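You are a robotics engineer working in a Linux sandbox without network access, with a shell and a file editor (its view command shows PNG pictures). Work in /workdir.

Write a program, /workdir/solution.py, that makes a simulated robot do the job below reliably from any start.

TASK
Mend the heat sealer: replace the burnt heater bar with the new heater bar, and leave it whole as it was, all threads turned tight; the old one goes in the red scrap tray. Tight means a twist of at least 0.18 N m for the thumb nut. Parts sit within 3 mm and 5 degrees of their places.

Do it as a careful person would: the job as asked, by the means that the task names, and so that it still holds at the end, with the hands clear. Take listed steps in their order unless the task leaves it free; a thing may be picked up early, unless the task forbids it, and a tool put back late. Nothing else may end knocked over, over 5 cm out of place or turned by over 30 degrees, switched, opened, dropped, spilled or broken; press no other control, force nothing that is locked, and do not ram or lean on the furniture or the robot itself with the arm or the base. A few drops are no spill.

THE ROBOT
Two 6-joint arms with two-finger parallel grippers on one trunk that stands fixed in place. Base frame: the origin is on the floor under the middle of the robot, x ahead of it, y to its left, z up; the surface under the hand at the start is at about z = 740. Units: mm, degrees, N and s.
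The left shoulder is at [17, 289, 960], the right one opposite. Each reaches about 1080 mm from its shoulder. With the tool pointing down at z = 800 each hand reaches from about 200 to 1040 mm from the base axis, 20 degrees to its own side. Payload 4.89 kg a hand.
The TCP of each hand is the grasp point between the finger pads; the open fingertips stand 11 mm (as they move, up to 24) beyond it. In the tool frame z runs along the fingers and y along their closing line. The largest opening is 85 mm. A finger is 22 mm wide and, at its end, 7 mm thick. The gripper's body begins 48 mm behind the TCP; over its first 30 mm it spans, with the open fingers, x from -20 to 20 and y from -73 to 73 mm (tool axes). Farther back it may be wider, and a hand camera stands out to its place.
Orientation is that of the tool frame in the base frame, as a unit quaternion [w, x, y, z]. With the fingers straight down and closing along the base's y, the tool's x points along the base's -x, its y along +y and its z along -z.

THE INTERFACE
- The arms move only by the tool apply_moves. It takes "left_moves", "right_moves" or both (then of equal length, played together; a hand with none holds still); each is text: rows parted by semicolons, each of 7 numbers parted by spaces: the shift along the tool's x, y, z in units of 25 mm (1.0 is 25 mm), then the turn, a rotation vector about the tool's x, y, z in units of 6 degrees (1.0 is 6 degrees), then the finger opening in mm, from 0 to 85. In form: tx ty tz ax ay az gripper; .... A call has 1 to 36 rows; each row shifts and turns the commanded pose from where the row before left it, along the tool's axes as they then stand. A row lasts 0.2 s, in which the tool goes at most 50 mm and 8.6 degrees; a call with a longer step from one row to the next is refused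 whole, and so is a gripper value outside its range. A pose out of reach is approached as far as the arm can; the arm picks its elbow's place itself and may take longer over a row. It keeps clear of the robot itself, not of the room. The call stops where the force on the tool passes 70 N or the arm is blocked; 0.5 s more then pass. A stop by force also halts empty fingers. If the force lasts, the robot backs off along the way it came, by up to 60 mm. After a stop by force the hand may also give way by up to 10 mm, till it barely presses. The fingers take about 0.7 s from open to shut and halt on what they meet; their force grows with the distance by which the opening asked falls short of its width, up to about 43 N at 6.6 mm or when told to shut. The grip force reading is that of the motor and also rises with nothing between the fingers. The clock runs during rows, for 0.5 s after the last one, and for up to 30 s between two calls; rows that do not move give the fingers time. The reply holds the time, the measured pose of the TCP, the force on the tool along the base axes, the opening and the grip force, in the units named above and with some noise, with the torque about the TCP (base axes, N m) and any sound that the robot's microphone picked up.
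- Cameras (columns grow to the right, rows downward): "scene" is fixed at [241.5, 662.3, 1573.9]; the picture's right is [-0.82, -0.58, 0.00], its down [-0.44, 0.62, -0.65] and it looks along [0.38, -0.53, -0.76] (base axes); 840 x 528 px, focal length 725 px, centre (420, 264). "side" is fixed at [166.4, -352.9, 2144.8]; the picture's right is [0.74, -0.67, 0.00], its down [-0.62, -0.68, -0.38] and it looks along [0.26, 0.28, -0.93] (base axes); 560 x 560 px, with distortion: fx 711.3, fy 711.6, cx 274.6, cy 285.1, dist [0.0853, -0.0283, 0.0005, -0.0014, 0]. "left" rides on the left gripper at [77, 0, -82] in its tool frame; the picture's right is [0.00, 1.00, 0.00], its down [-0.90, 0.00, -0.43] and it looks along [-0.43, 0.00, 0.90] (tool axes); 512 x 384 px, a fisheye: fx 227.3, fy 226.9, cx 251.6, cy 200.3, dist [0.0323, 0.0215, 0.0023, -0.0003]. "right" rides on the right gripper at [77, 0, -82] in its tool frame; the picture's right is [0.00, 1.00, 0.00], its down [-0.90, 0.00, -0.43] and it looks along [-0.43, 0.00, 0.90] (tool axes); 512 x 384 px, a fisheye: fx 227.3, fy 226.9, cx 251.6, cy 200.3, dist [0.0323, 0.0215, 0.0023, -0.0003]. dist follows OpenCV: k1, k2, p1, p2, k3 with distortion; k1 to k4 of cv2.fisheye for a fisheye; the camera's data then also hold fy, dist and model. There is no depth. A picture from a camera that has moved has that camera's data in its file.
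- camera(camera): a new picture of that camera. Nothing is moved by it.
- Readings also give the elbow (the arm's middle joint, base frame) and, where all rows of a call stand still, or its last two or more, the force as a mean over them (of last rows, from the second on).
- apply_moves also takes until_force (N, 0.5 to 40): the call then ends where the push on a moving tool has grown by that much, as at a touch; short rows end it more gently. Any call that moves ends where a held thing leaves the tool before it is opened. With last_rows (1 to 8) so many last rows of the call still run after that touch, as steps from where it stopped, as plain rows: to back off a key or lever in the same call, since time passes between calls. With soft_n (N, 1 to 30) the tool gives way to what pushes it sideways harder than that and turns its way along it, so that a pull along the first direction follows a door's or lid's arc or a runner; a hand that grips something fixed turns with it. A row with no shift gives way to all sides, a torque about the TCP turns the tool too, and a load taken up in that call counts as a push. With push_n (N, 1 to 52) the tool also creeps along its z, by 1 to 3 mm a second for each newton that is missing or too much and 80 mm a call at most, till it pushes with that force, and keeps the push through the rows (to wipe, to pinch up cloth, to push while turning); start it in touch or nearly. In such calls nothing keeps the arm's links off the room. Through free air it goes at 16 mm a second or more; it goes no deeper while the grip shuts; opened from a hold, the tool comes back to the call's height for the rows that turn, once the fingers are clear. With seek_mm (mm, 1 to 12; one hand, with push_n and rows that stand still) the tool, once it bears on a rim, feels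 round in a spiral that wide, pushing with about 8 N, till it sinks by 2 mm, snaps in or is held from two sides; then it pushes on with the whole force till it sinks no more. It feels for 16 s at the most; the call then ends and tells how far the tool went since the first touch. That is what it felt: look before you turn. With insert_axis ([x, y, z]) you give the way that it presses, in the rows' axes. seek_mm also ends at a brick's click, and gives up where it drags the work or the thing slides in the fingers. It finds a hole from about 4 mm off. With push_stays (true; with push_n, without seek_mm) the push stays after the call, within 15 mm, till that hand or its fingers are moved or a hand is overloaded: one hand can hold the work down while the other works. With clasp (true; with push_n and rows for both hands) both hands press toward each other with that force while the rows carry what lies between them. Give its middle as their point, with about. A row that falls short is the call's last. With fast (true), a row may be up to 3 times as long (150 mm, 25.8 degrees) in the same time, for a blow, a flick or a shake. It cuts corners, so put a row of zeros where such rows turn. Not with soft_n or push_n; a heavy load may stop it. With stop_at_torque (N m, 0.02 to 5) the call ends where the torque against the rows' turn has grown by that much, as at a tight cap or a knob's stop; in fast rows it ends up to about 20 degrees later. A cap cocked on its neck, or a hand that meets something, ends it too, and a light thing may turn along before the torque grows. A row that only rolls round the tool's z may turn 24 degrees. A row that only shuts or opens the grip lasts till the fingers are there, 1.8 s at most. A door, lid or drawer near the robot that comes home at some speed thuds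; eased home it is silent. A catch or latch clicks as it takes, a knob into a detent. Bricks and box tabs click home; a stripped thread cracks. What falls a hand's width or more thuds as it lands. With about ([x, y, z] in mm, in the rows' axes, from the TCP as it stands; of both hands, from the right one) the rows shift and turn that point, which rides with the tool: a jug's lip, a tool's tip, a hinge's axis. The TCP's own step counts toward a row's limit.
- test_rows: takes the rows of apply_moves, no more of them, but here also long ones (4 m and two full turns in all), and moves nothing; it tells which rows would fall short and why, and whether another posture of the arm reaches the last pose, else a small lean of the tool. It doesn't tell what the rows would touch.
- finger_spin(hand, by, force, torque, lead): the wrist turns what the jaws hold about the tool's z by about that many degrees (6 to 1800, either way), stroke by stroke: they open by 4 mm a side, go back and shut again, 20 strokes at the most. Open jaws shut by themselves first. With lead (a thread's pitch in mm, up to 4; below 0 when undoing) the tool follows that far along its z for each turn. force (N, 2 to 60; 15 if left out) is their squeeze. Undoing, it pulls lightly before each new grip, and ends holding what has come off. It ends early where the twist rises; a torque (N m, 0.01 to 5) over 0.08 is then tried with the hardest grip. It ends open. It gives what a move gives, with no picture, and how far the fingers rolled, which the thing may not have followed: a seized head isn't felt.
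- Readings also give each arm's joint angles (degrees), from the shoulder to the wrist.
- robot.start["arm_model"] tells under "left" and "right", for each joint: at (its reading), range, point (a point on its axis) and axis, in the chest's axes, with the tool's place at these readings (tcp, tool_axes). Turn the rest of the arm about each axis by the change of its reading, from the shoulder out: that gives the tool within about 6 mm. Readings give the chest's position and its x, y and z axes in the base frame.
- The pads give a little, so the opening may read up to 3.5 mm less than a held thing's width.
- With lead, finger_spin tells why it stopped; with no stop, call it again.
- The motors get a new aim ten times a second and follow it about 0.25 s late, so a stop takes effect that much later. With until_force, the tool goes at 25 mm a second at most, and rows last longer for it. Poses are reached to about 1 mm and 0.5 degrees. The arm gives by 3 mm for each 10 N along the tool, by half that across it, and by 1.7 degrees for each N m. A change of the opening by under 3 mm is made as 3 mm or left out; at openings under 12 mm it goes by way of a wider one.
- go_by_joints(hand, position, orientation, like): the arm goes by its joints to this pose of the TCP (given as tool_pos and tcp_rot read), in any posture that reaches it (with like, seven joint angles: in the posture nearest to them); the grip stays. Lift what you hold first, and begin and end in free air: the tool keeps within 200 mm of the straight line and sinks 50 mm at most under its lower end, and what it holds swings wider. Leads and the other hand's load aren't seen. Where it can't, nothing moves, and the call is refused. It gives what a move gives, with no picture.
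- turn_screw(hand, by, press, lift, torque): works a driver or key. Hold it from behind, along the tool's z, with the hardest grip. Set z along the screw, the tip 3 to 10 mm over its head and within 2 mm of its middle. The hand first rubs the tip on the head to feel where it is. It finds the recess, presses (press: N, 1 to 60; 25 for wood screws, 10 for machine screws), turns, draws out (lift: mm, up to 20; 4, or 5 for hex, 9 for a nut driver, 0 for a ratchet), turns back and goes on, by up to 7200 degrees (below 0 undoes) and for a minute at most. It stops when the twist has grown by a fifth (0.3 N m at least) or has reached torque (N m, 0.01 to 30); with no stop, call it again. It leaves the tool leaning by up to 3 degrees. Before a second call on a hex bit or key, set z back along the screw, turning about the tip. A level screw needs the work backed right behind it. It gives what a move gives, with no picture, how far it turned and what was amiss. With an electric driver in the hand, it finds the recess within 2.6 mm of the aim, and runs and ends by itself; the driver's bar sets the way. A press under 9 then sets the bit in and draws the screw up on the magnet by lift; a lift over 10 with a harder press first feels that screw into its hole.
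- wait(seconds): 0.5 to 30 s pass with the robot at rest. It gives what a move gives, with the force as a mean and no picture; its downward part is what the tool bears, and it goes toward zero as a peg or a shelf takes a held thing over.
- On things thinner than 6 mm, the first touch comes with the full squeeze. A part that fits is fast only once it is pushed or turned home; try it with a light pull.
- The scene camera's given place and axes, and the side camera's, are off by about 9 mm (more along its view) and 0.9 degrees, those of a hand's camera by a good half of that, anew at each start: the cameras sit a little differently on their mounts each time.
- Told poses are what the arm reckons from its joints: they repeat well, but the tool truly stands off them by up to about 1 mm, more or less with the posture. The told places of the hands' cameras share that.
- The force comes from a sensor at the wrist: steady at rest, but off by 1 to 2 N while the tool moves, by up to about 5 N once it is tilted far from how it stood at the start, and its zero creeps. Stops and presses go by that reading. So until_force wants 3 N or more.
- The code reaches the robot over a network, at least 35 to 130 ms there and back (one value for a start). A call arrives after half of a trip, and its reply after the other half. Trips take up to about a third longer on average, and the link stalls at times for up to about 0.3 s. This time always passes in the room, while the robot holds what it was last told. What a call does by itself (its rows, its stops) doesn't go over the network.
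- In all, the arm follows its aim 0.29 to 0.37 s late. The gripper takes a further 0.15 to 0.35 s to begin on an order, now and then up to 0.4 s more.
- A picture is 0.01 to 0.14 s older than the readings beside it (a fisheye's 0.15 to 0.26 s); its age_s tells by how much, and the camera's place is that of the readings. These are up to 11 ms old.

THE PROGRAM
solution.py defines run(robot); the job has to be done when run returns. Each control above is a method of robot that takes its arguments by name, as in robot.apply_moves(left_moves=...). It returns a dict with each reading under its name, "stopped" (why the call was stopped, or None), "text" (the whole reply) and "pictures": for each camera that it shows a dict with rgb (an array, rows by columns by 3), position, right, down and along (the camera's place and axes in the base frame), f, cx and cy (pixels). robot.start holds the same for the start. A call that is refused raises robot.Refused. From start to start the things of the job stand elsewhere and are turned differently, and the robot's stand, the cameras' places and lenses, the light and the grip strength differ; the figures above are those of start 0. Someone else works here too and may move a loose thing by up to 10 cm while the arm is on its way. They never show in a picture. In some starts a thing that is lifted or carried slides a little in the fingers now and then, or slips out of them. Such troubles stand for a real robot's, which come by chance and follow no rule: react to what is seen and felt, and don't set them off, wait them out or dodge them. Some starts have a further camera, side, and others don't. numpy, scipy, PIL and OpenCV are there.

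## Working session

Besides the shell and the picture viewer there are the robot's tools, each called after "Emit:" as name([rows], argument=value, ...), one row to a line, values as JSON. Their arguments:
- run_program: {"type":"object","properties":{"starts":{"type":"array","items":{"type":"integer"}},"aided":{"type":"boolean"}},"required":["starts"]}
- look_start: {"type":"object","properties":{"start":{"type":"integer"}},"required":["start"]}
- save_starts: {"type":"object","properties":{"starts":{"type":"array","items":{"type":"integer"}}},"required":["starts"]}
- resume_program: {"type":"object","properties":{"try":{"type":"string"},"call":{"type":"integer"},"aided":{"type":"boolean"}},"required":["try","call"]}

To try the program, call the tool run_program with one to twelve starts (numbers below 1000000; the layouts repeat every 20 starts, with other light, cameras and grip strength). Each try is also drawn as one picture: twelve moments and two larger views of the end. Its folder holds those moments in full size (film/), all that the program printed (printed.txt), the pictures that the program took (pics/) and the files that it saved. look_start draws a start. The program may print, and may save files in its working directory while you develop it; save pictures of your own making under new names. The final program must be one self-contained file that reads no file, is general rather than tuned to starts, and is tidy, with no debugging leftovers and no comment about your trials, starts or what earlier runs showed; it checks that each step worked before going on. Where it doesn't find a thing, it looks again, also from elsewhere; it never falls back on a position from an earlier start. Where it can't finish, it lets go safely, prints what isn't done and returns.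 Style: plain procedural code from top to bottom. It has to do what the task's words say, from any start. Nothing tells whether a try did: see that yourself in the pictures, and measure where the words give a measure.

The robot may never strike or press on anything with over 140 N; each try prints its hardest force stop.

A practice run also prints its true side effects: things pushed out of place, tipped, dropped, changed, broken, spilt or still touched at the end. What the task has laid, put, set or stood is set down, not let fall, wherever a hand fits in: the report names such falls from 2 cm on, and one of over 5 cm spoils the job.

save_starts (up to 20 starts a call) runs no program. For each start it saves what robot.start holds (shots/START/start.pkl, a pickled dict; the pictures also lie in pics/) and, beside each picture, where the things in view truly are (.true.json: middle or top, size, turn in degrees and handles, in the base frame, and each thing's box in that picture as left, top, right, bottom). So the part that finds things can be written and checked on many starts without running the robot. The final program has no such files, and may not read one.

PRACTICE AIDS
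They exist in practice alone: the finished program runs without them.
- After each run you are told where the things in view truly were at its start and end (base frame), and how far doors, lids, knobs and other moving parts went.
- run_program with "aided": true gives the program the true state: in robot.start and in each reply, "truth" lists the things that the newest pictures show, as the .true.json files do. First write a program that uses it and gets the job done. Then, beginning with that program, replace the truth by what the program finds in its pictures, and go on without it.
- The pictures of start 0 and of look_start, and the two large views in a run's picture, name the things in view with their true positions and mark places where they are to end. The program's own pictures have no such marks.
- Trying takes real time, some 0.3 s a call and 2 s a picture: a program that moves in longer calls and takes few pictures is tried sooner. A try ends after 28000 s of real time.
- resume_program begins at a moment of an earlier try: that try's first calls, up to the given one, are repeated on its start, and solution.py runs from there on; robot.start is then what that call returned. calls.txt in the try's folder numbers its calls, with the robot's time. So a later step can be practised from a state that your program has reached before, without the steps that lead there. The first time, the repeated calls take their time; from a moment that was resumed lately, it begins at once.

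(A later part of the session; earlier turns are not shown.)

```bash
cd /workdir; mkdir -p tmp; python3 -c "
import json,glob,pickle
from PIL import Image
for s in range(20):
    seen={}
    for f in glob.glob(f'shots/{s}/pics/*.true.json'):
        for t in json.load(open(f))['things']:
            if 'centre' in t: seen[t['name']]=(t['centre'][:2],t.get('yaw'))
    print(s,seen['jaw cover'],'bar',seen.get('new heater bar'),'leaf',seen.get('leaflet'),[ (k,v) for k,v in seen.items() if k not in ('jaw cover','new heater bar','leaflet','thumb nut','red scrap tray','returned heat sealer','heat sealer arm')])
for cam,(w,h) in dict(scene=(840,528),side=(560,560),left=(512,384),right=(512,384)).items():
    sc=0.55 if cam=='scene' else 0.75
    W,H=int(w*sc),int(h*sc)
    im=Image.new('RGB',(W*4,H*5))
    for s in range(20):
        d=pickle.load(open(f'shots/{s}/start.pkl','rb'))
        if cam in d['pictures']:
            im.paste(Image.fromarray(d['pictures'][cam]['rgb']).resize((W,H)),((s%4)*W,(s//4)*H))
    im.save(f'tmp/all_{cam}.png')
d=pickle.load(open('shots/0/start.pkl','rb'))
Image.fromarray(d['pictures']['scene']['rgb']).crop((0,40,380,420)).resize((1330,1330),Image.LANCZOS).save('tmp/leaf.png')
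Image.fromarray(d['pictures']['scene']['rgb']).crop((400,60,680,300)).resize((1400,1200),Image.LANCZOS).save('tmp/sealer.png')
"
```

```text
0 ([530.0, -100.0], -90.0) bar ([484.0, -267.0], 135.0) leaf ([881.0, 263.0], -87.0) []
1 ([530.0, -50.0], -90.0) bar ([596.0, -235.0], -63.0) leaf ([907.0, 340.0], -97.0) []
2 ([530.0, -50.0], -90.0) bar ([602.0, -211.0], 28.0) leaf ([872.0, 338.0], -109.0) []
3 ([430.0, -100.0], -90.0) bar ([375.0, -281.0], 180.0) leaf ([728.0, 181.0], -99.0) []
4 ([530.0, -50.0], -90.0) bar ([522.0, -211.0], -118.0) leaf ([877.0, 316.0], -104.0) []
5 ([530.0, 0.0], -90.0) bar ([517.0, -137.0], -56.0) leaf ([883.0, 229.0], -87.0) []
6 ([530.0, 50.0], -90.0) bar ([552.0, -104.0], 35.0) leaf ([868.0, 410.0], -99.0) []
7 ([580.0, -50.0], -90.0) bar ([510.0, -278.0], -174.0) leaf None []
8 ([530.0, 0.0], -90.0) bar ([478.0, -194.0], 102.0) leaf ([834.0, 428.0], -90.0) []
9 ([430.0, 50.0], -90.0) bar ([458.0, -103.0], -74.0) leaf ([785.0, 259.0], -104.0) []
10 ([430.0, 50.0], -90.0) bar ([502.0, -167.0], 153.0) leaf ([726.0, 441.0], -75.0) [('taped carton', ([850.0, -500.0], -93.0))]
11 ([530.0, 0.0], -90.0) bar ([473.0, -235.0], -167.0) leaf ([866.0, 252.0], -89.0) [('burnt heater bar', ([530.0, 0.0], -90.0))]
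12 ([580.0, -50.0], -90.0) bar ([668.0, 41.0], 104.0) leaf ([843.0, 380.0], -92.0) []
13 ([580.0, 0.0], -90.0) bar ([569.0, -225.0], -171.0) leaf ([879.0, 381.0], -89.0) []
14 ([430.0, 0.0], -90.0) bar ([537.0, -112.0], -83.0) leaf ([765.0, 317.0], -90.0) []
15 ([580.0, -100.0], -90.0) bar ([417.0, -154.0], 174.0) leaf None []
16 ([530.0, 100.0], -90.0) bar ([679.0, -30.0], 99.0) leaf None []
17 ([530.0, -50.0], -90.0) bar ([533.0, -212.0], 77.0) leaf ([817.0, 317.0], -99.0) []
18 ([530.0, -100.0], -90.0) bar ([619.0, -358.0], 68.0) leaf ([809.0, 299.0], -92.0) [('burnt heater bar', ([530.0, -100.0], -90.0))]
19 ([530.0, 100.0], -90.0) bar ([601.0, -113.0], -61.0) leaf ([854.0, 493.0], -86.0) [('burnt heater bar', ([530.0, 100.0], -90.0))]
```

View /workdir/tmp/all_scene.png

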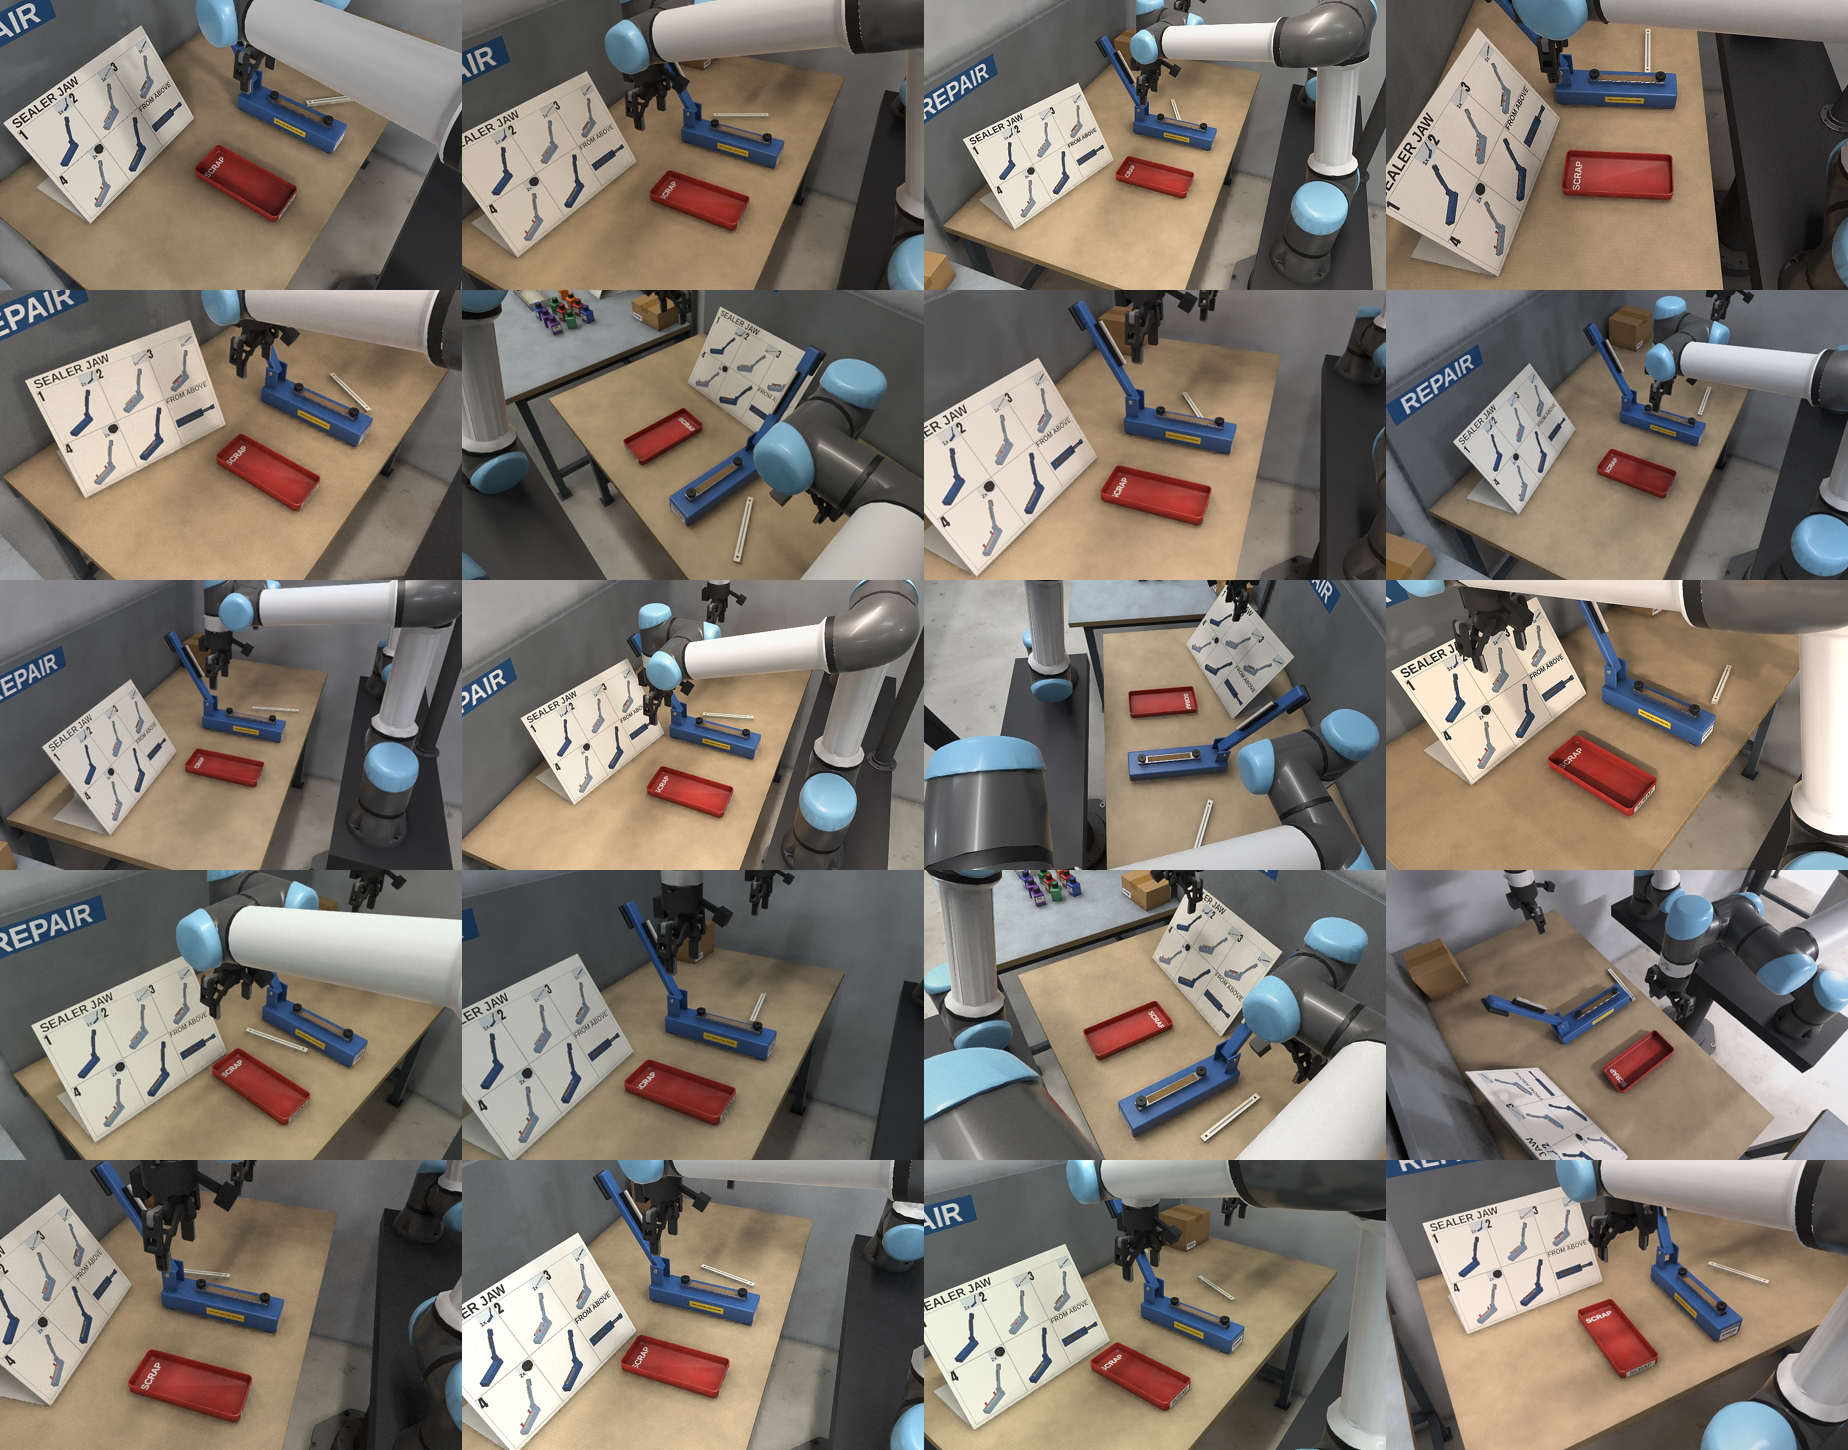

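View /workdir/tmp/leaf.png

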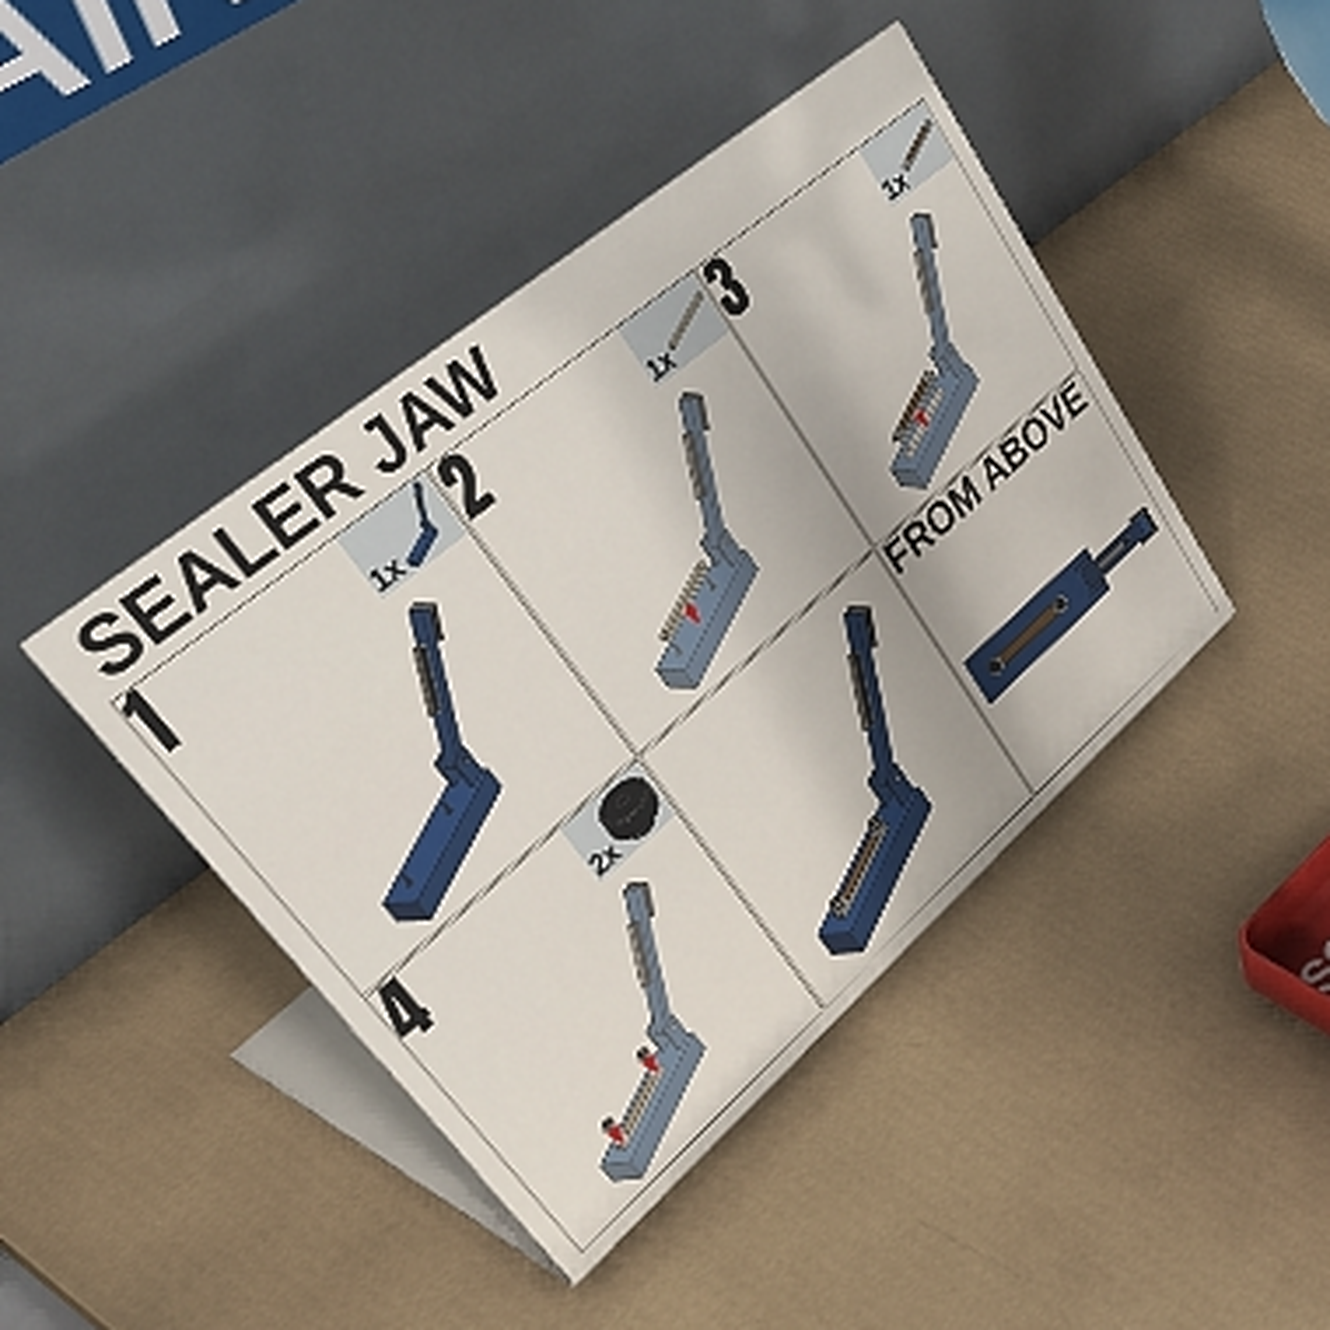

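View /workdir/tmp/sealer.png

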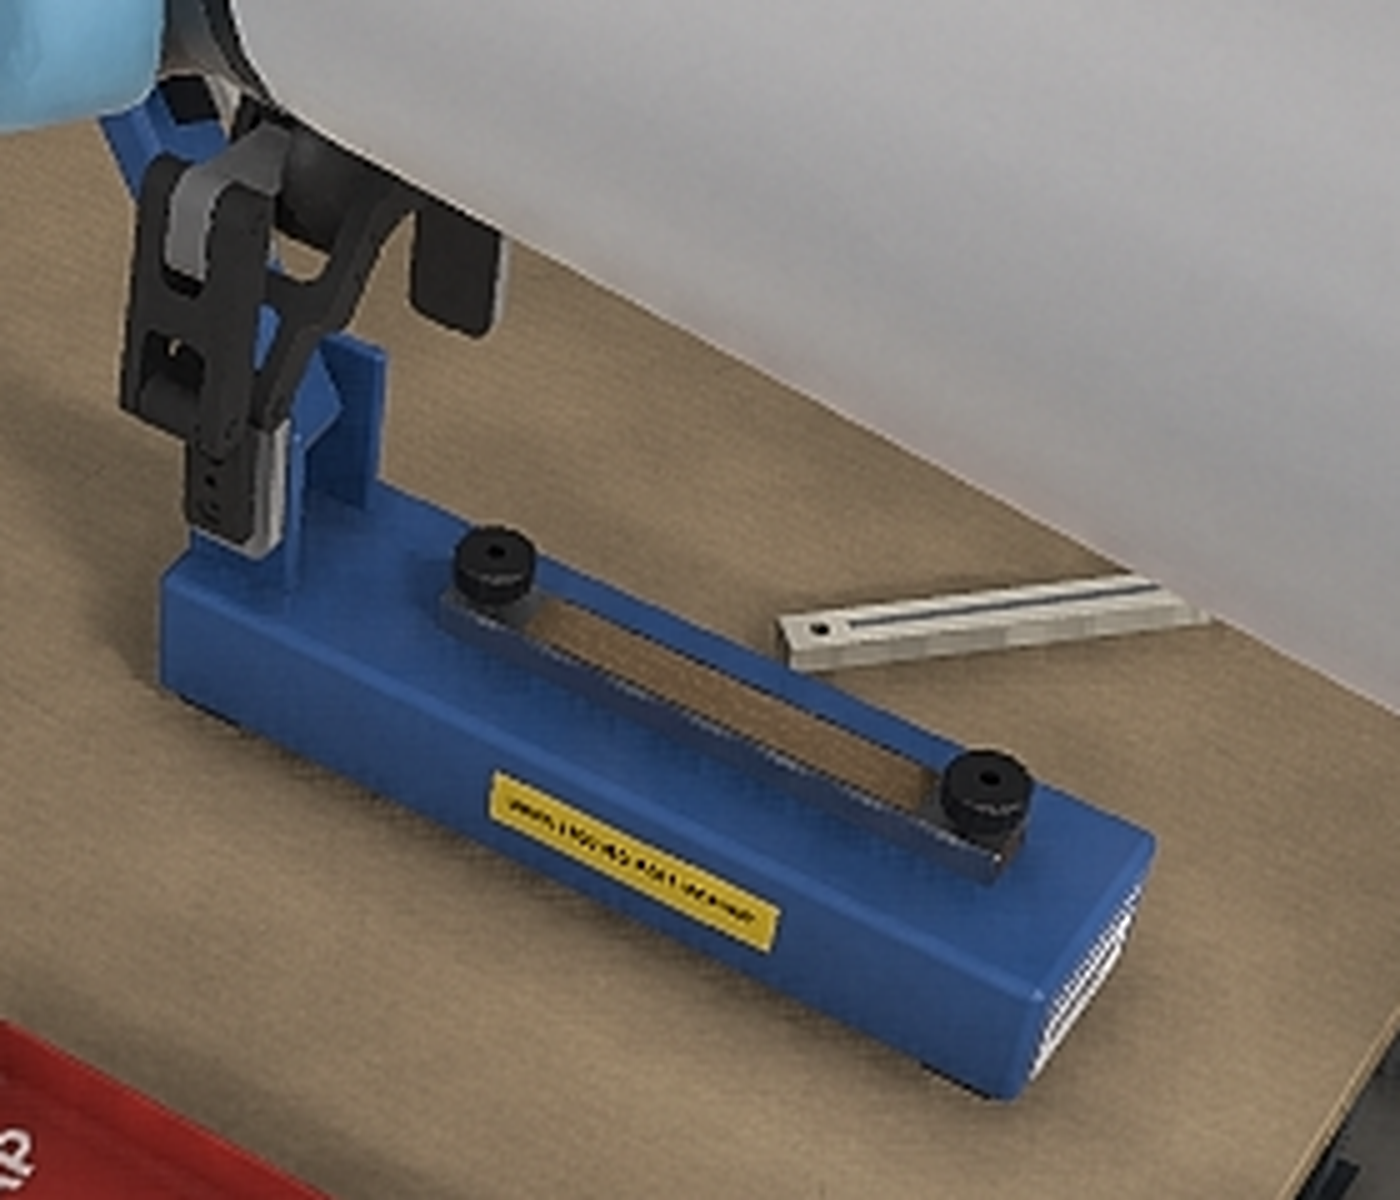

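View /workdir/tmp/all_right.png

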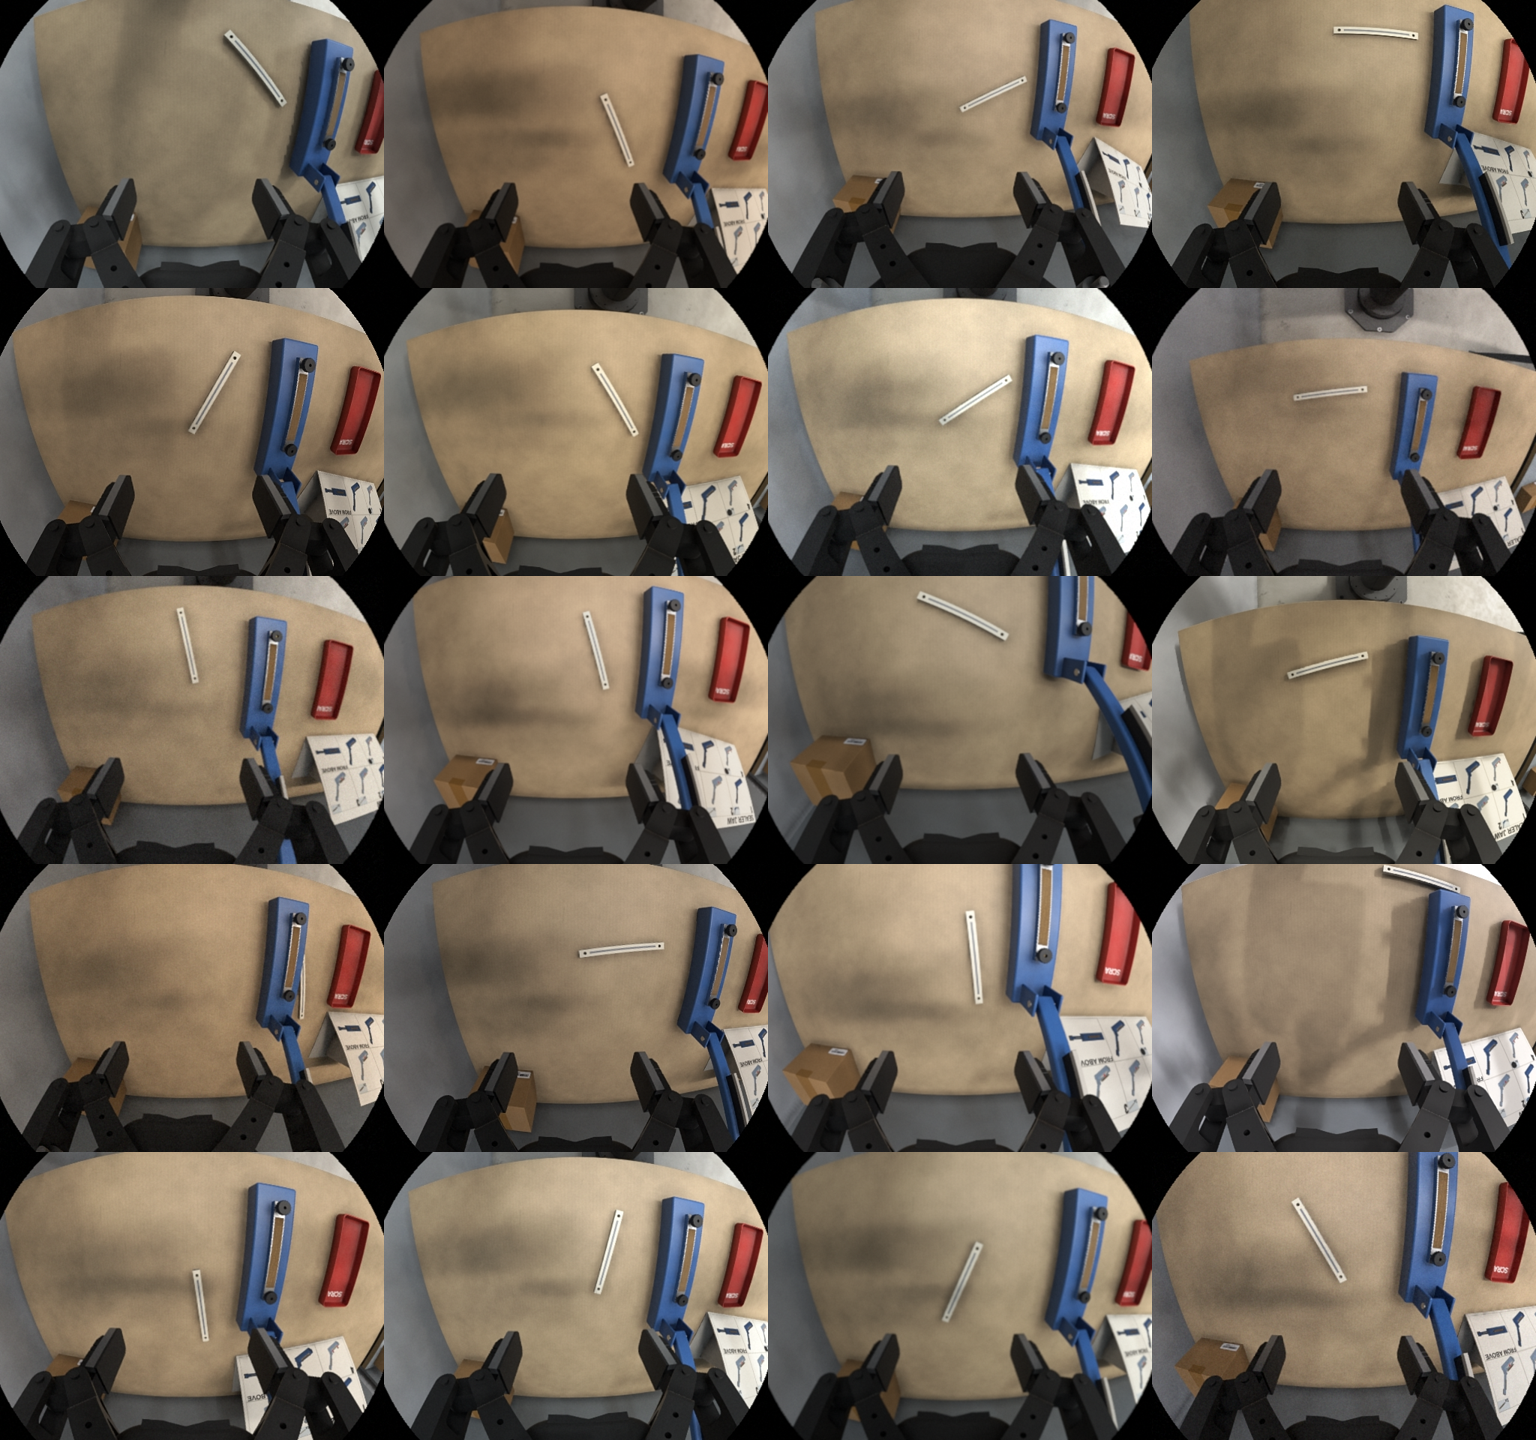

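```bash
cd /workdir; cat > lib0.py <<'EOF'
import numpy as np, cv2, time
from scipy.spatial.transform import Rotation as Rot
S={}
def pose(r,h):
    q=r[h+'_tcp_rot']
    return np.array(r[h+'_tool_pos'],float),Rot.from_quat([q[1],q[2],q[3],q[0]]).as_matrix()
def down(yaw=0,tilt=0):
    return Rot.from_euler('z',yaw,degrees=True).as_matrix()@np.diag([-1.,1,-1])@Rot.from_euler('y',tilt,degrees=True).as_matrix()
def rows_to(p0,R0,p1,R1,g,step=40,astep=8,hold=0):
    rv=Rot.from_matrix(R0.T@R1).as_rotvec()
    n=int(max(1,np.ceil(np.linalg.norm(p1-p0)/step),np.ceil(np.degrees(np.linalg.norm(rv))/astep)))
    out=[];R=R0
    for i in range(n):
        d=R.T@(p1-p0)/n/25
        out.append(list(d)+list(np.degrees(rv)/n/6)+[g])
        R=R@Rot.from_rotvec(rv/n).as_matrix()
    return out+[[0]*6+[g]]*hold
def txt(rows): return '; '.join(' '.join('%.4f'%v for v in r) for r in rows)
def show(r,h,tag=''):
    print(tag,'t',r['time'],'pos',r[h+'_tool_pos'],'q',r[h+'_tcp_rot'],'F',r[h+'_wrist_force'],'T',r[h+'_torque'],'w',r[h+'_grip_width'],'gf',r[h+'_grasp_force'],'j7',r[h+'_joint angles'][-1],'stop',r['stopped'],'pics',list(r.get('pictures',{})))
    extra=[l for l in r['text'].split('\n') if not l.startswith(('time','left_','right_','chest'))]
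    if extra: print('    ',extra)
def init(robot):
    S['robot']=robot;S['r']=robot.start
    S['g']={h:85 if robot.start[h+'_grip_width']>80 else robot.start[h+'_grip_width'] for h in('left','right')}
def move(h,p=None,R=None,g=None,step=40,hold=0,tag='move',**kw):
    p0,R0=pose(S['r'],h)
    if g is not None:S['g'][h]=g
    rows=rows_to(p0,R0,p0 if p is None else np.array(p,float),R0 if R is None else R,S['g'][h],step,hold=hold)
    for i in range(0,len(rows),36):
        S['r']=S['robot'].apply_moves(**{h+'_moves':txt(rows[i:i+36])},**kw)
        if S['r']['stopped']:break
    show(S['r'],h,tag);return S['r']
def grip(h,g,hold=2):
    S['g'][h]=g
    S['r']=S['robot'].apply_moves(**{h+'_moves':txt([[0]*6+[g]]*(1+hold))});show(S['r'],h,'grip');return S['r']
def cam(c):
    r=S['robot'].camera(camera=c);return r
def truth(r,name):
    t=r['truth'];t=t['things'] if isinstance(t,dict) else t
    return [x for x in t if x['name']==name and 'centre' in x]
EOF
cat > main0.py <<'EOF'
def run(robot):
    init(robot)
    print(type(robot.start['truth']))
    c=np.array(truth(robot.start,'jaw cover')[0]['centre'])
    h='right'
    p,R=pose(S['r'],'left')
    move('left',[450,520,1100],down(0))
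    move(h,[c[0],c[1],1000],down(0))
    r=cam(h); print(r.keys()); print(r['text'])
    move(h,[c[0],c[1],900],down(0)); cam(h)
    move(h,[c[0]-85,c[1],870],down(0),g=45); cam(h)
    move(h,[c[0]-85,c[1],835],down(0),g=45,hold=2); cam(h)
    move(h,[c[0]-85,c[1],832],down(0),g=45,hold=2)
    grip(h,15); cam(h)
    for i in range(4):
        S['r']=robot.finger_spin(hand=h,by=360,force=30,lead=-0.8) if False else robot.finger_spin(hand=h,by=-360,force=30,lead=-0.8)
        show(S['r'],h,'spin'); r=cam(h); print(truth(r,'thumb nut'))
EOF
cat lib0.py main0.py > solution.py
```

```text
(no output)
```

Emit:
run_program(starts=[0], aided=true)

```text
start 0: the program ran to its end; ended at 157 s after 20 calls; force stops 0; side effects: none; picture: runs/002_start0/film.png
truly, at the start (base frame, mm): new heater bar middle [484.0, -267.0, 746.0], turned 135.0 degrees; jaw cover middle [530.0, -100.0, 803.0], turned -90.0 degrees; thumb nut middle [445.0, -100.0, 818.0], turned -90.0 degrees; thumb nut middle [615.0, -100.0, 818.0], turned -90.0 degrees; red scrap tray top [540.0, 160.0, 744.0], turned -90.0 degrees; heat sealer arm middle [776.0, -100.0, 986.0], turned to 120.0 degrees (shut 0.0, open 120.0); red scrap tray middle [540.0, 160.0, 755.0], turned -90.0 degrees; returned heat sealer middle [558.0, -100.0, 801.0], turned -90.0 degrees; leaflet middle [881.0, 263.0, 873.0], turned -87.0 degrees
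truly, at the end (base frame, mm): new heater bar middle [484.0, -267.0, 746.0], turned 135.0 degrees; jaw cover middle [530.0, -100.0, 803.0], turned -90.0 degrees; thumb nut middle [445.0, -100.0, 822.0], turned -90.0 degrees; thumb nut middle [615.0, -100.0, 818.0], turned -90.0 degrees; red scrap tray top [540.0, 160.0, 744.0], turned -90.0 degrees; returned heat sealer middle [557.0, -100.0, 801.0], turned -90.0 degrees; red scrap tray middle [540.0, 160.0, 755.0], turned -90.0 degrees; heat sealer arm middle [776.0, -100.0, 986.0], turned to 120.0 degrees (shut 0.0, open 120.0)
truly, parts that move: heat sealer arm turns from 0 (shut) to 120 (open) degrees: 120 at the start, 120 to 120 on the way, 120 at the end
.1] T [0.05, 0.07, 0.02] w 45.1 gf 0.1 j7 24.2 stop None pics []
     ["right joints allow a turn about the tool's z of: [150.0, -200.0]"]
move t 11.2 pos [445.9, -99.2, 831.8] q [-0.003, 0.0, 1.0, -0.001] F [0.5, -0.4, 0.4] T [0.03, 0.05, 0.0] w 45.1 gf 0.0 j7 24.3 stop None pics []
     ["right joints allow a turn about the tool's z of: [150.0, -200.0]"]
grip t 13.2 pos [445.6, -100.5, 831.8] q [0.001, 0.001, 1.0, 0.0] F [0.2, -4.9, 1.4] T [0.07, 0.1, 0.01] w 25.5 gf 39.4 j7 24.2 stop None pics []
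     ["right joints allow a turn about the tool's z of: [150.0, -200.0]"]
spin t 48.7 pos [444.0, -100.5, 834.0] q [-0.001, 1.0, -0.006, -0.003] F [0.0, -0.2, 0.5] T [0.02, 0.0, 0.02] w 38.5 gf 0.1 j7 -155.3 stop None pics []
     ['fingers rolled: -360.0', 'strokes: 4']
[{'name': 'thumb nut', 'centre': [445.0, -100.0, 819.0], 'size': [26.0, 26.0, 17.0], 'yaw': -90.0, 'tilt': 0, 'foot_top_z': [811.0, 828.0]}, {'name': 'thumb nut', 'centre': [615.0, -100.0, 818.0], 'size': [26.0, 26.0, 17.0], 'yaw': -90.0, 'tilt': 0, 'foot_top_z': [810.0, 827.0]}]
spin t 84.7 pos [444.4, -100.5, 834.8] q [0.004, 1.0, -0.006, -0.004] F [-0.1, -0.2, -0.3] T [0.01, -0.04, 0.02] w 38.5 gf 0.2 j7 -155.0 stop None pics []
     ['fingers rolled: -360.0', 'strokes: 3']
[{'name': 'thumb nut', 'centre': [445.0, -100.0, 820.0], 'size': [26.0, 26.0, 17.0], 'yaw': -90.0, 'tilt': 0, 'foot_top_z': [811.0, 828.0]}, {'name': 'thumb nut', 'centre': [615.0, -100.0, 818.0], 'size': [26.0, 26.0, 17.0], 'yaw': -90.0, 'tilt': 0, 'foot_top_z': [810.0, 827.0]}]
spin t 120.7 pos [445.1, -100.4, 836.2] q [0.002, 1.0, -0.007, -0.003] F [-0.1, 0.2, -0.1] T [-0.05, -0.02, 0.01] w 38.5 gf 0.1 j7 -155.0 stop None pics []
     ['fingers rolled: -360.0', 'strokes: 3']
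[{'name': 'thumb nut', 'centre': [445.0, -100.0, 821.0], 'size': [26.0, 26.0, 17.0], 'yaw': -90.0, 'tilt': 0, 'foot_top_z': [812.0, 829.0]}, {'name': 'thumb nut', 'centre': [615.0, -100.0, 818.0], 'size': [26.0, 26.0, 17.0], 'yaw': -90.0, 'tilt': 0, 'foot_top_z': [810.0, 827.0]}]
spin t 156.8 pos [444.6, -100.5, 837.1] q [0.0, 1.0, -0.007, 0.0] F [-0.4, 0.2, 0.1] T [-0.05, -0.05, 0.01] w 38.5 gf 0.0 j7 -155.0 stop None pics []
     ['fingers rolled: -360.0', 'strokes: 3']
[{'name': 'thumb nut', 'centre': [445.0, -100.0, 822.0], 'size': [26.0, 26.0, 17.0], 'yaw': -90.0, 'tilt': 0, 'foot_top_z': [813.0, 830.0]}, {'name': 'thumb nut', 'centre': [615.0, -100.0, 818.0], 'size': [26.0, 26.0, 17.0], 'yaw': -90.0, 'tilt': 0, 'foot_top_z': [810.0, 827.0]}]
```

```bash
cd /workdir; ls -R runs/002_start0; cat runs/002_start0/printed.txt | cut -c1-260 | head -60; cat runs/002_start0/calls.txt | cut -c1-200
```

```text
runs/002_start0:
calls.txt
film
film.png
pics
printed.txt
solution.py

runs/002_start0/film:
00_0s.png
01_5s.png
02_5s.png
03_11s.png
04_49s.png
05_49s.png
06_85s.png
07_85s.png
08_121s.png
09_157s.png
10_157s.png
11_157s.png

runs/002_start0/pics:
000_left.json
000_left.png
000_right.json
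000_right.png
000_scene.json
000_scene.png
000_side.json
000_side.png
004_right.json
004_right.png
006_right.json
006_right.png
008_right.json
008_right.png
010_right.json
010_right.png
014_right.json
014_right.png
017_right.json
017_right.png
020_right.json
020_right.png
023_right.json
023_right.png
026_right.json
026_right.png
<class 'list'>
move t 3.0 pos [449.6, 520.1, 1099.8] q [0.001, 0.0, 1.0, -0.002] F [0.3, 0.0, 0.0] T [0.01, 0.04, 0.0] w 85.1 gf 0.1 j7 -34.0 stop None pics []
     ["left joints allow a turn about the tool's z of: [140.0, -200.0]"]
move t 5.3 pos [530.2, -100.6, 1000.1] q [-0.001, 0.0, 1.0, -0.002] F [0.7, -0.1, -0.2] T [0.02, 0.08, 0.0] w 85.1 gf 0.1 j7 20.7 stop None pics []
     ["right joints allow a turn about the tool's z of: [150.0, -190.0]"]
dict_keys(['stopped', 'text', 'taken', 'truth', 'pictures'])
taken
move t 6.8 pos [530.4, -99.3, 899.7] q [0.001, 0.0, 1.0, 0.002] F [0.7, -0.2, 0.5] T [0.02, 0.09, 0.01] w 85.1 gf 0.1 j7 20.6 stop None pics []
     ["right joints allow a turn about the tool's z of: [150.0, -190.0]"]
move t 8.3 pos [443.9, -100.4, 869.8] q [0.002, 0.0, 1.0, 0.002] F [0.2, 0.3, -0.1] T [-0.04, 0.03, 0.0] w 45.1 gf 0.0 j7 24.2 stop None pics []
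     ["right joints allow a turn about the tool's z of: [150.0, -200.0]"]
move t 9.8 pos [445.1, -100.7, 835.3] q [-0.003, 0.0, 1.0, -0.001] F [0.7, -0.5, 0.1] T [0.05, 0.07, 0.02] w 45.1 gf 0.1 j7 24.2 stop None pics []
     ["right joints allow a turn about the tool's z of: [150.0, -200.0]"]
move t 11.2 pos [445.9, -99.2, 831.8] q [-0.003, 0.0, 1.0, -0.001] F [0.5, -0.4, 0.4] T [0.03, 0.05, 0.0] w 45.1 gf 0.0 j7 24.3 stop None pics []
     ["right joints allow a turn about the tool's z of: [150.0, -200.0]"]
grip t 13.2 pos [445.6, -100.5, 831.8] q [0.001, 0.001, 1.0, 0.0] F [0.2, -4.9, 1.4] T [0.07, 0.1, 0.01] w 25.5 gf 39.4 j7 24.2 stop None pics []
     ["right joints allow a turn about the tool's z of: [150.0, -200.0]"]
spin t 48.7 pos [444.0, -100.5, 834.0] q [-0.001, 1.0, -0.006, -0.003] F [0.0, -0.2, 0.5] T [0.02, 0.0, 0.02] w 38.5 gf 0.1 j7 -155.3 stop None pics []
     ['fingers rolled: -360.0', 'strokes: 4']
[{'name': 'thumb nut', 'centre': [445.0, -100.0, 819.0], 'size': [26.0, 26.0, 17.0], 'yaw': -90.0, 'tilt': 0, 'foot_top_z': [811.0, 828.0]}, {'name': 'thumb nut', 'centre': [615.0, -100.0, 818.0], 'size': [26.0, 26.0, 17.0], 'yaw': -90.0, 'tilt': 0, 'foot_top_
spin t 84.7 pos [444.4, -100.5, 834.8] q [0.004, 1.0, -0.006, -0.004] F [-0.1, -0.2, -0.3] T [0.01, -0.04, 0.02] w 38.5 gf 0.2 j7 -155.0 stop None pics []
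     ['fingers rolled: -360.0', 'strokes: 3']
[{'name': 'thumb nut', 'centre': [445.0, -100.0, 820.0], 'size': [26.0, 26.0, 17.0], 'yaw': -90.0, 'tilt': 0, 'foot_top_z': [811.0, 828.0]}, {'name': 'thumb nut', 'centre': [615.0, -100.0, 818.0], 'size': [26.0, 26.0, 17.0], 'yaw': -90.0, 'tilt': 0, 'foot_top_
spin t 120.7 pos [445.1, -100.4, 836.2] q [0.002, 1.0, -0.007, -0.003] F [-0.1, 0.2, -0.1] T [-0.05, -0.02, 0.01] w 38.5 gf 0.1 j7 -155.0 stop None pics []
     ['fingers rolled: -360.0', 'strokes: 3']
[{'name': 'thumb nut', 'centre': [445.0, -100.0, 821.0], 'size': [26.0, 26.0, 17.0], 'yaw': -90.0, 'tilt': 0, 'foot_top_z': [812.0, 829.0]}, {'name': 'thumb nut', 'centre': [615.0, -100.0, 818.0], 'size': [26.0, 26.0, 17.0], 'yaw': -90.0, 'tilt': 0, 'foot_top_
spin t 156.8 pos [444.6, -100.5, 837.1] q [0.0, 1.0, -0.007, 0.0] F [-0.4, 0.2, 0.1] T [-0.05, -0.05, 0.01] w 38.5 gf 0.0 j7 -155.0 stop None pics []
     ['fingers rolled: -360.0', 'strokes: 3']
[{'name': 'thumb nut', 'centre': [445.0, -100.0, 822.0], 'size': [26.0, 26.0, 17.0], 'yaw': -90.0, 'tilt': 0, 'foot_top_z': [813.0, 830.0]}, {'name': 'thumb nut', 'centre': [615.0, -100.0, 818.0], 'size': [26.0, 26.0, 17.0], 'yaw': -90.0, 'tilt': 0, 'foot_top_
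1 3.0 s apply_moves
2 5.3 s apply_moves
3 5.4 s camera
4 6.8 s apply_moves
5 6.9 s camera
6 8.3 s apply_moves
7 8.4 s camera
8 9.8 s apply_moves
9 9.9 s camera
10 11.2 s apply_moves
11 13.2 s apply_moves
12 13.3 s camera
13 48.7 s finger_spin
14 48.8 s camera
15 84.7 s finger_spin
16 84.8 s camera
17 120.7 s finger_spin
18 120.8 s camera
19 156.8 s finger_spin
20 156.9 s camera
```

View /workdir/runs/002_start0/film.png

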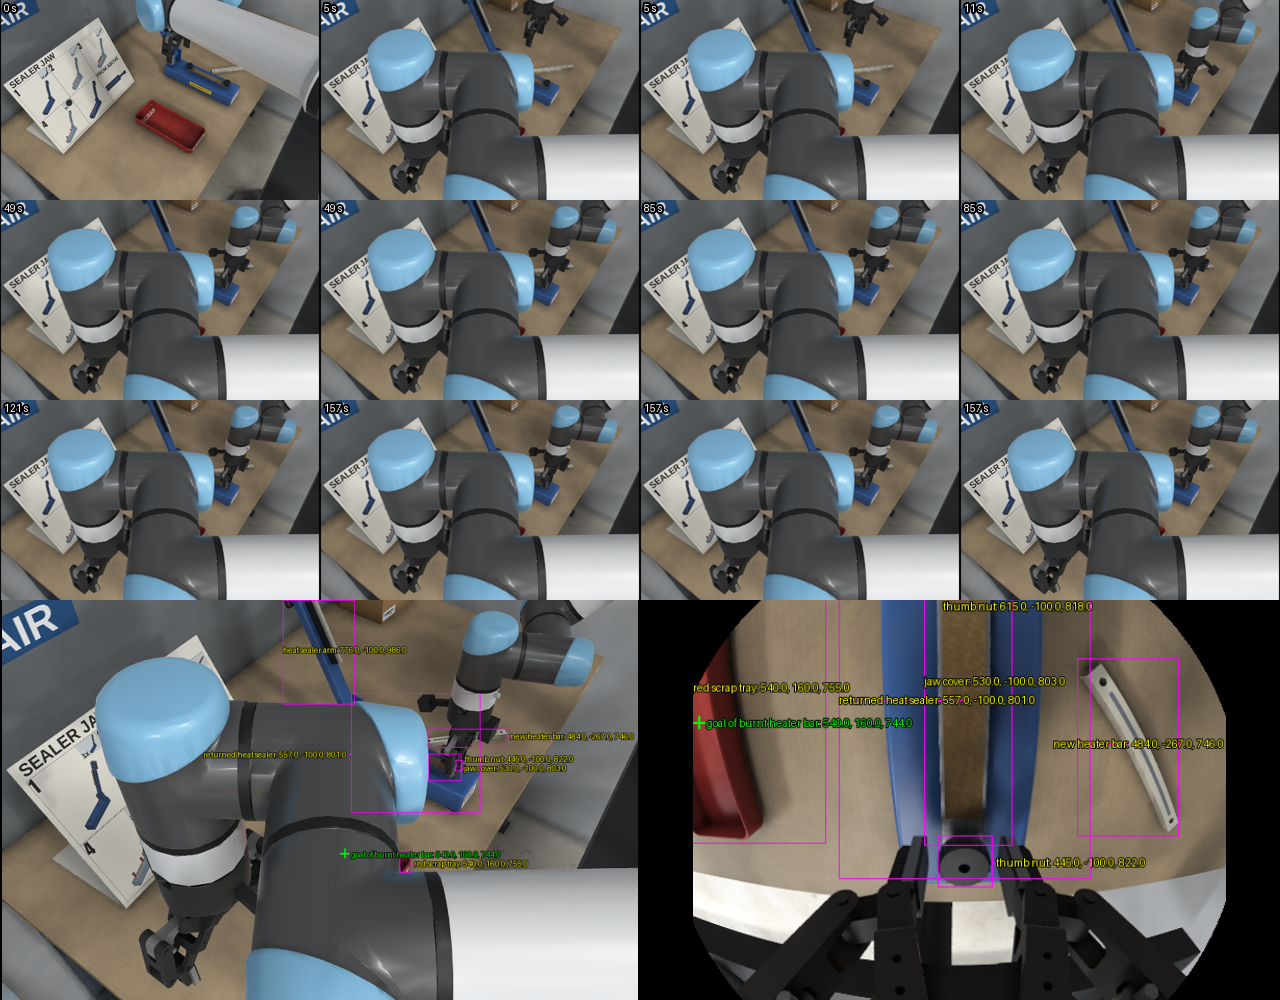

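```bash
cd /workdir; cat > mont.py <<'EOF'
import sys
from PIL import Image, ImageDraw
# usage: mont.py out cols scale [crop=l,t,r,b] files...
out,cols,sc=sys.argv[1],int(sys.argv[2]),float(sys.argv[3]); fs=sys.argv[4:]
crop=None
if fs[0].startswith('crop='): crop=tuple(int(v) for v in fs[0][5:].split(',')); fs=fs[1:]
ims=[]
for f in fs:
    im=Image.open(f).convert('RGB')
    if crop: im=im.crop(crop)
    im=im.resize((int(im.width*sc),int(im.height*sc)),Image.BICUBIC)
    ImageDraw.Draw(im).text((3,3),f[-32:],fill=(255,255,0)); ims.append(im)
W=max(i.width for i in ims);H=max(i.height for i in ims)
M=Image.new('RGB',(W*cols,H*((len(ims)+cols-1)//cols)))
for k,i in enumerate(ims): M.paste(i,((k%cols)*W,(k//cols)*H))
M.save(out)
EOF
P=runs/002_start0/pics; python3 mont.py tmp/m.png 2 1.6 $P/004_right.png $P/006_right.png $P/008_right.png $P/014_right.png
```

```text
(no output)
```

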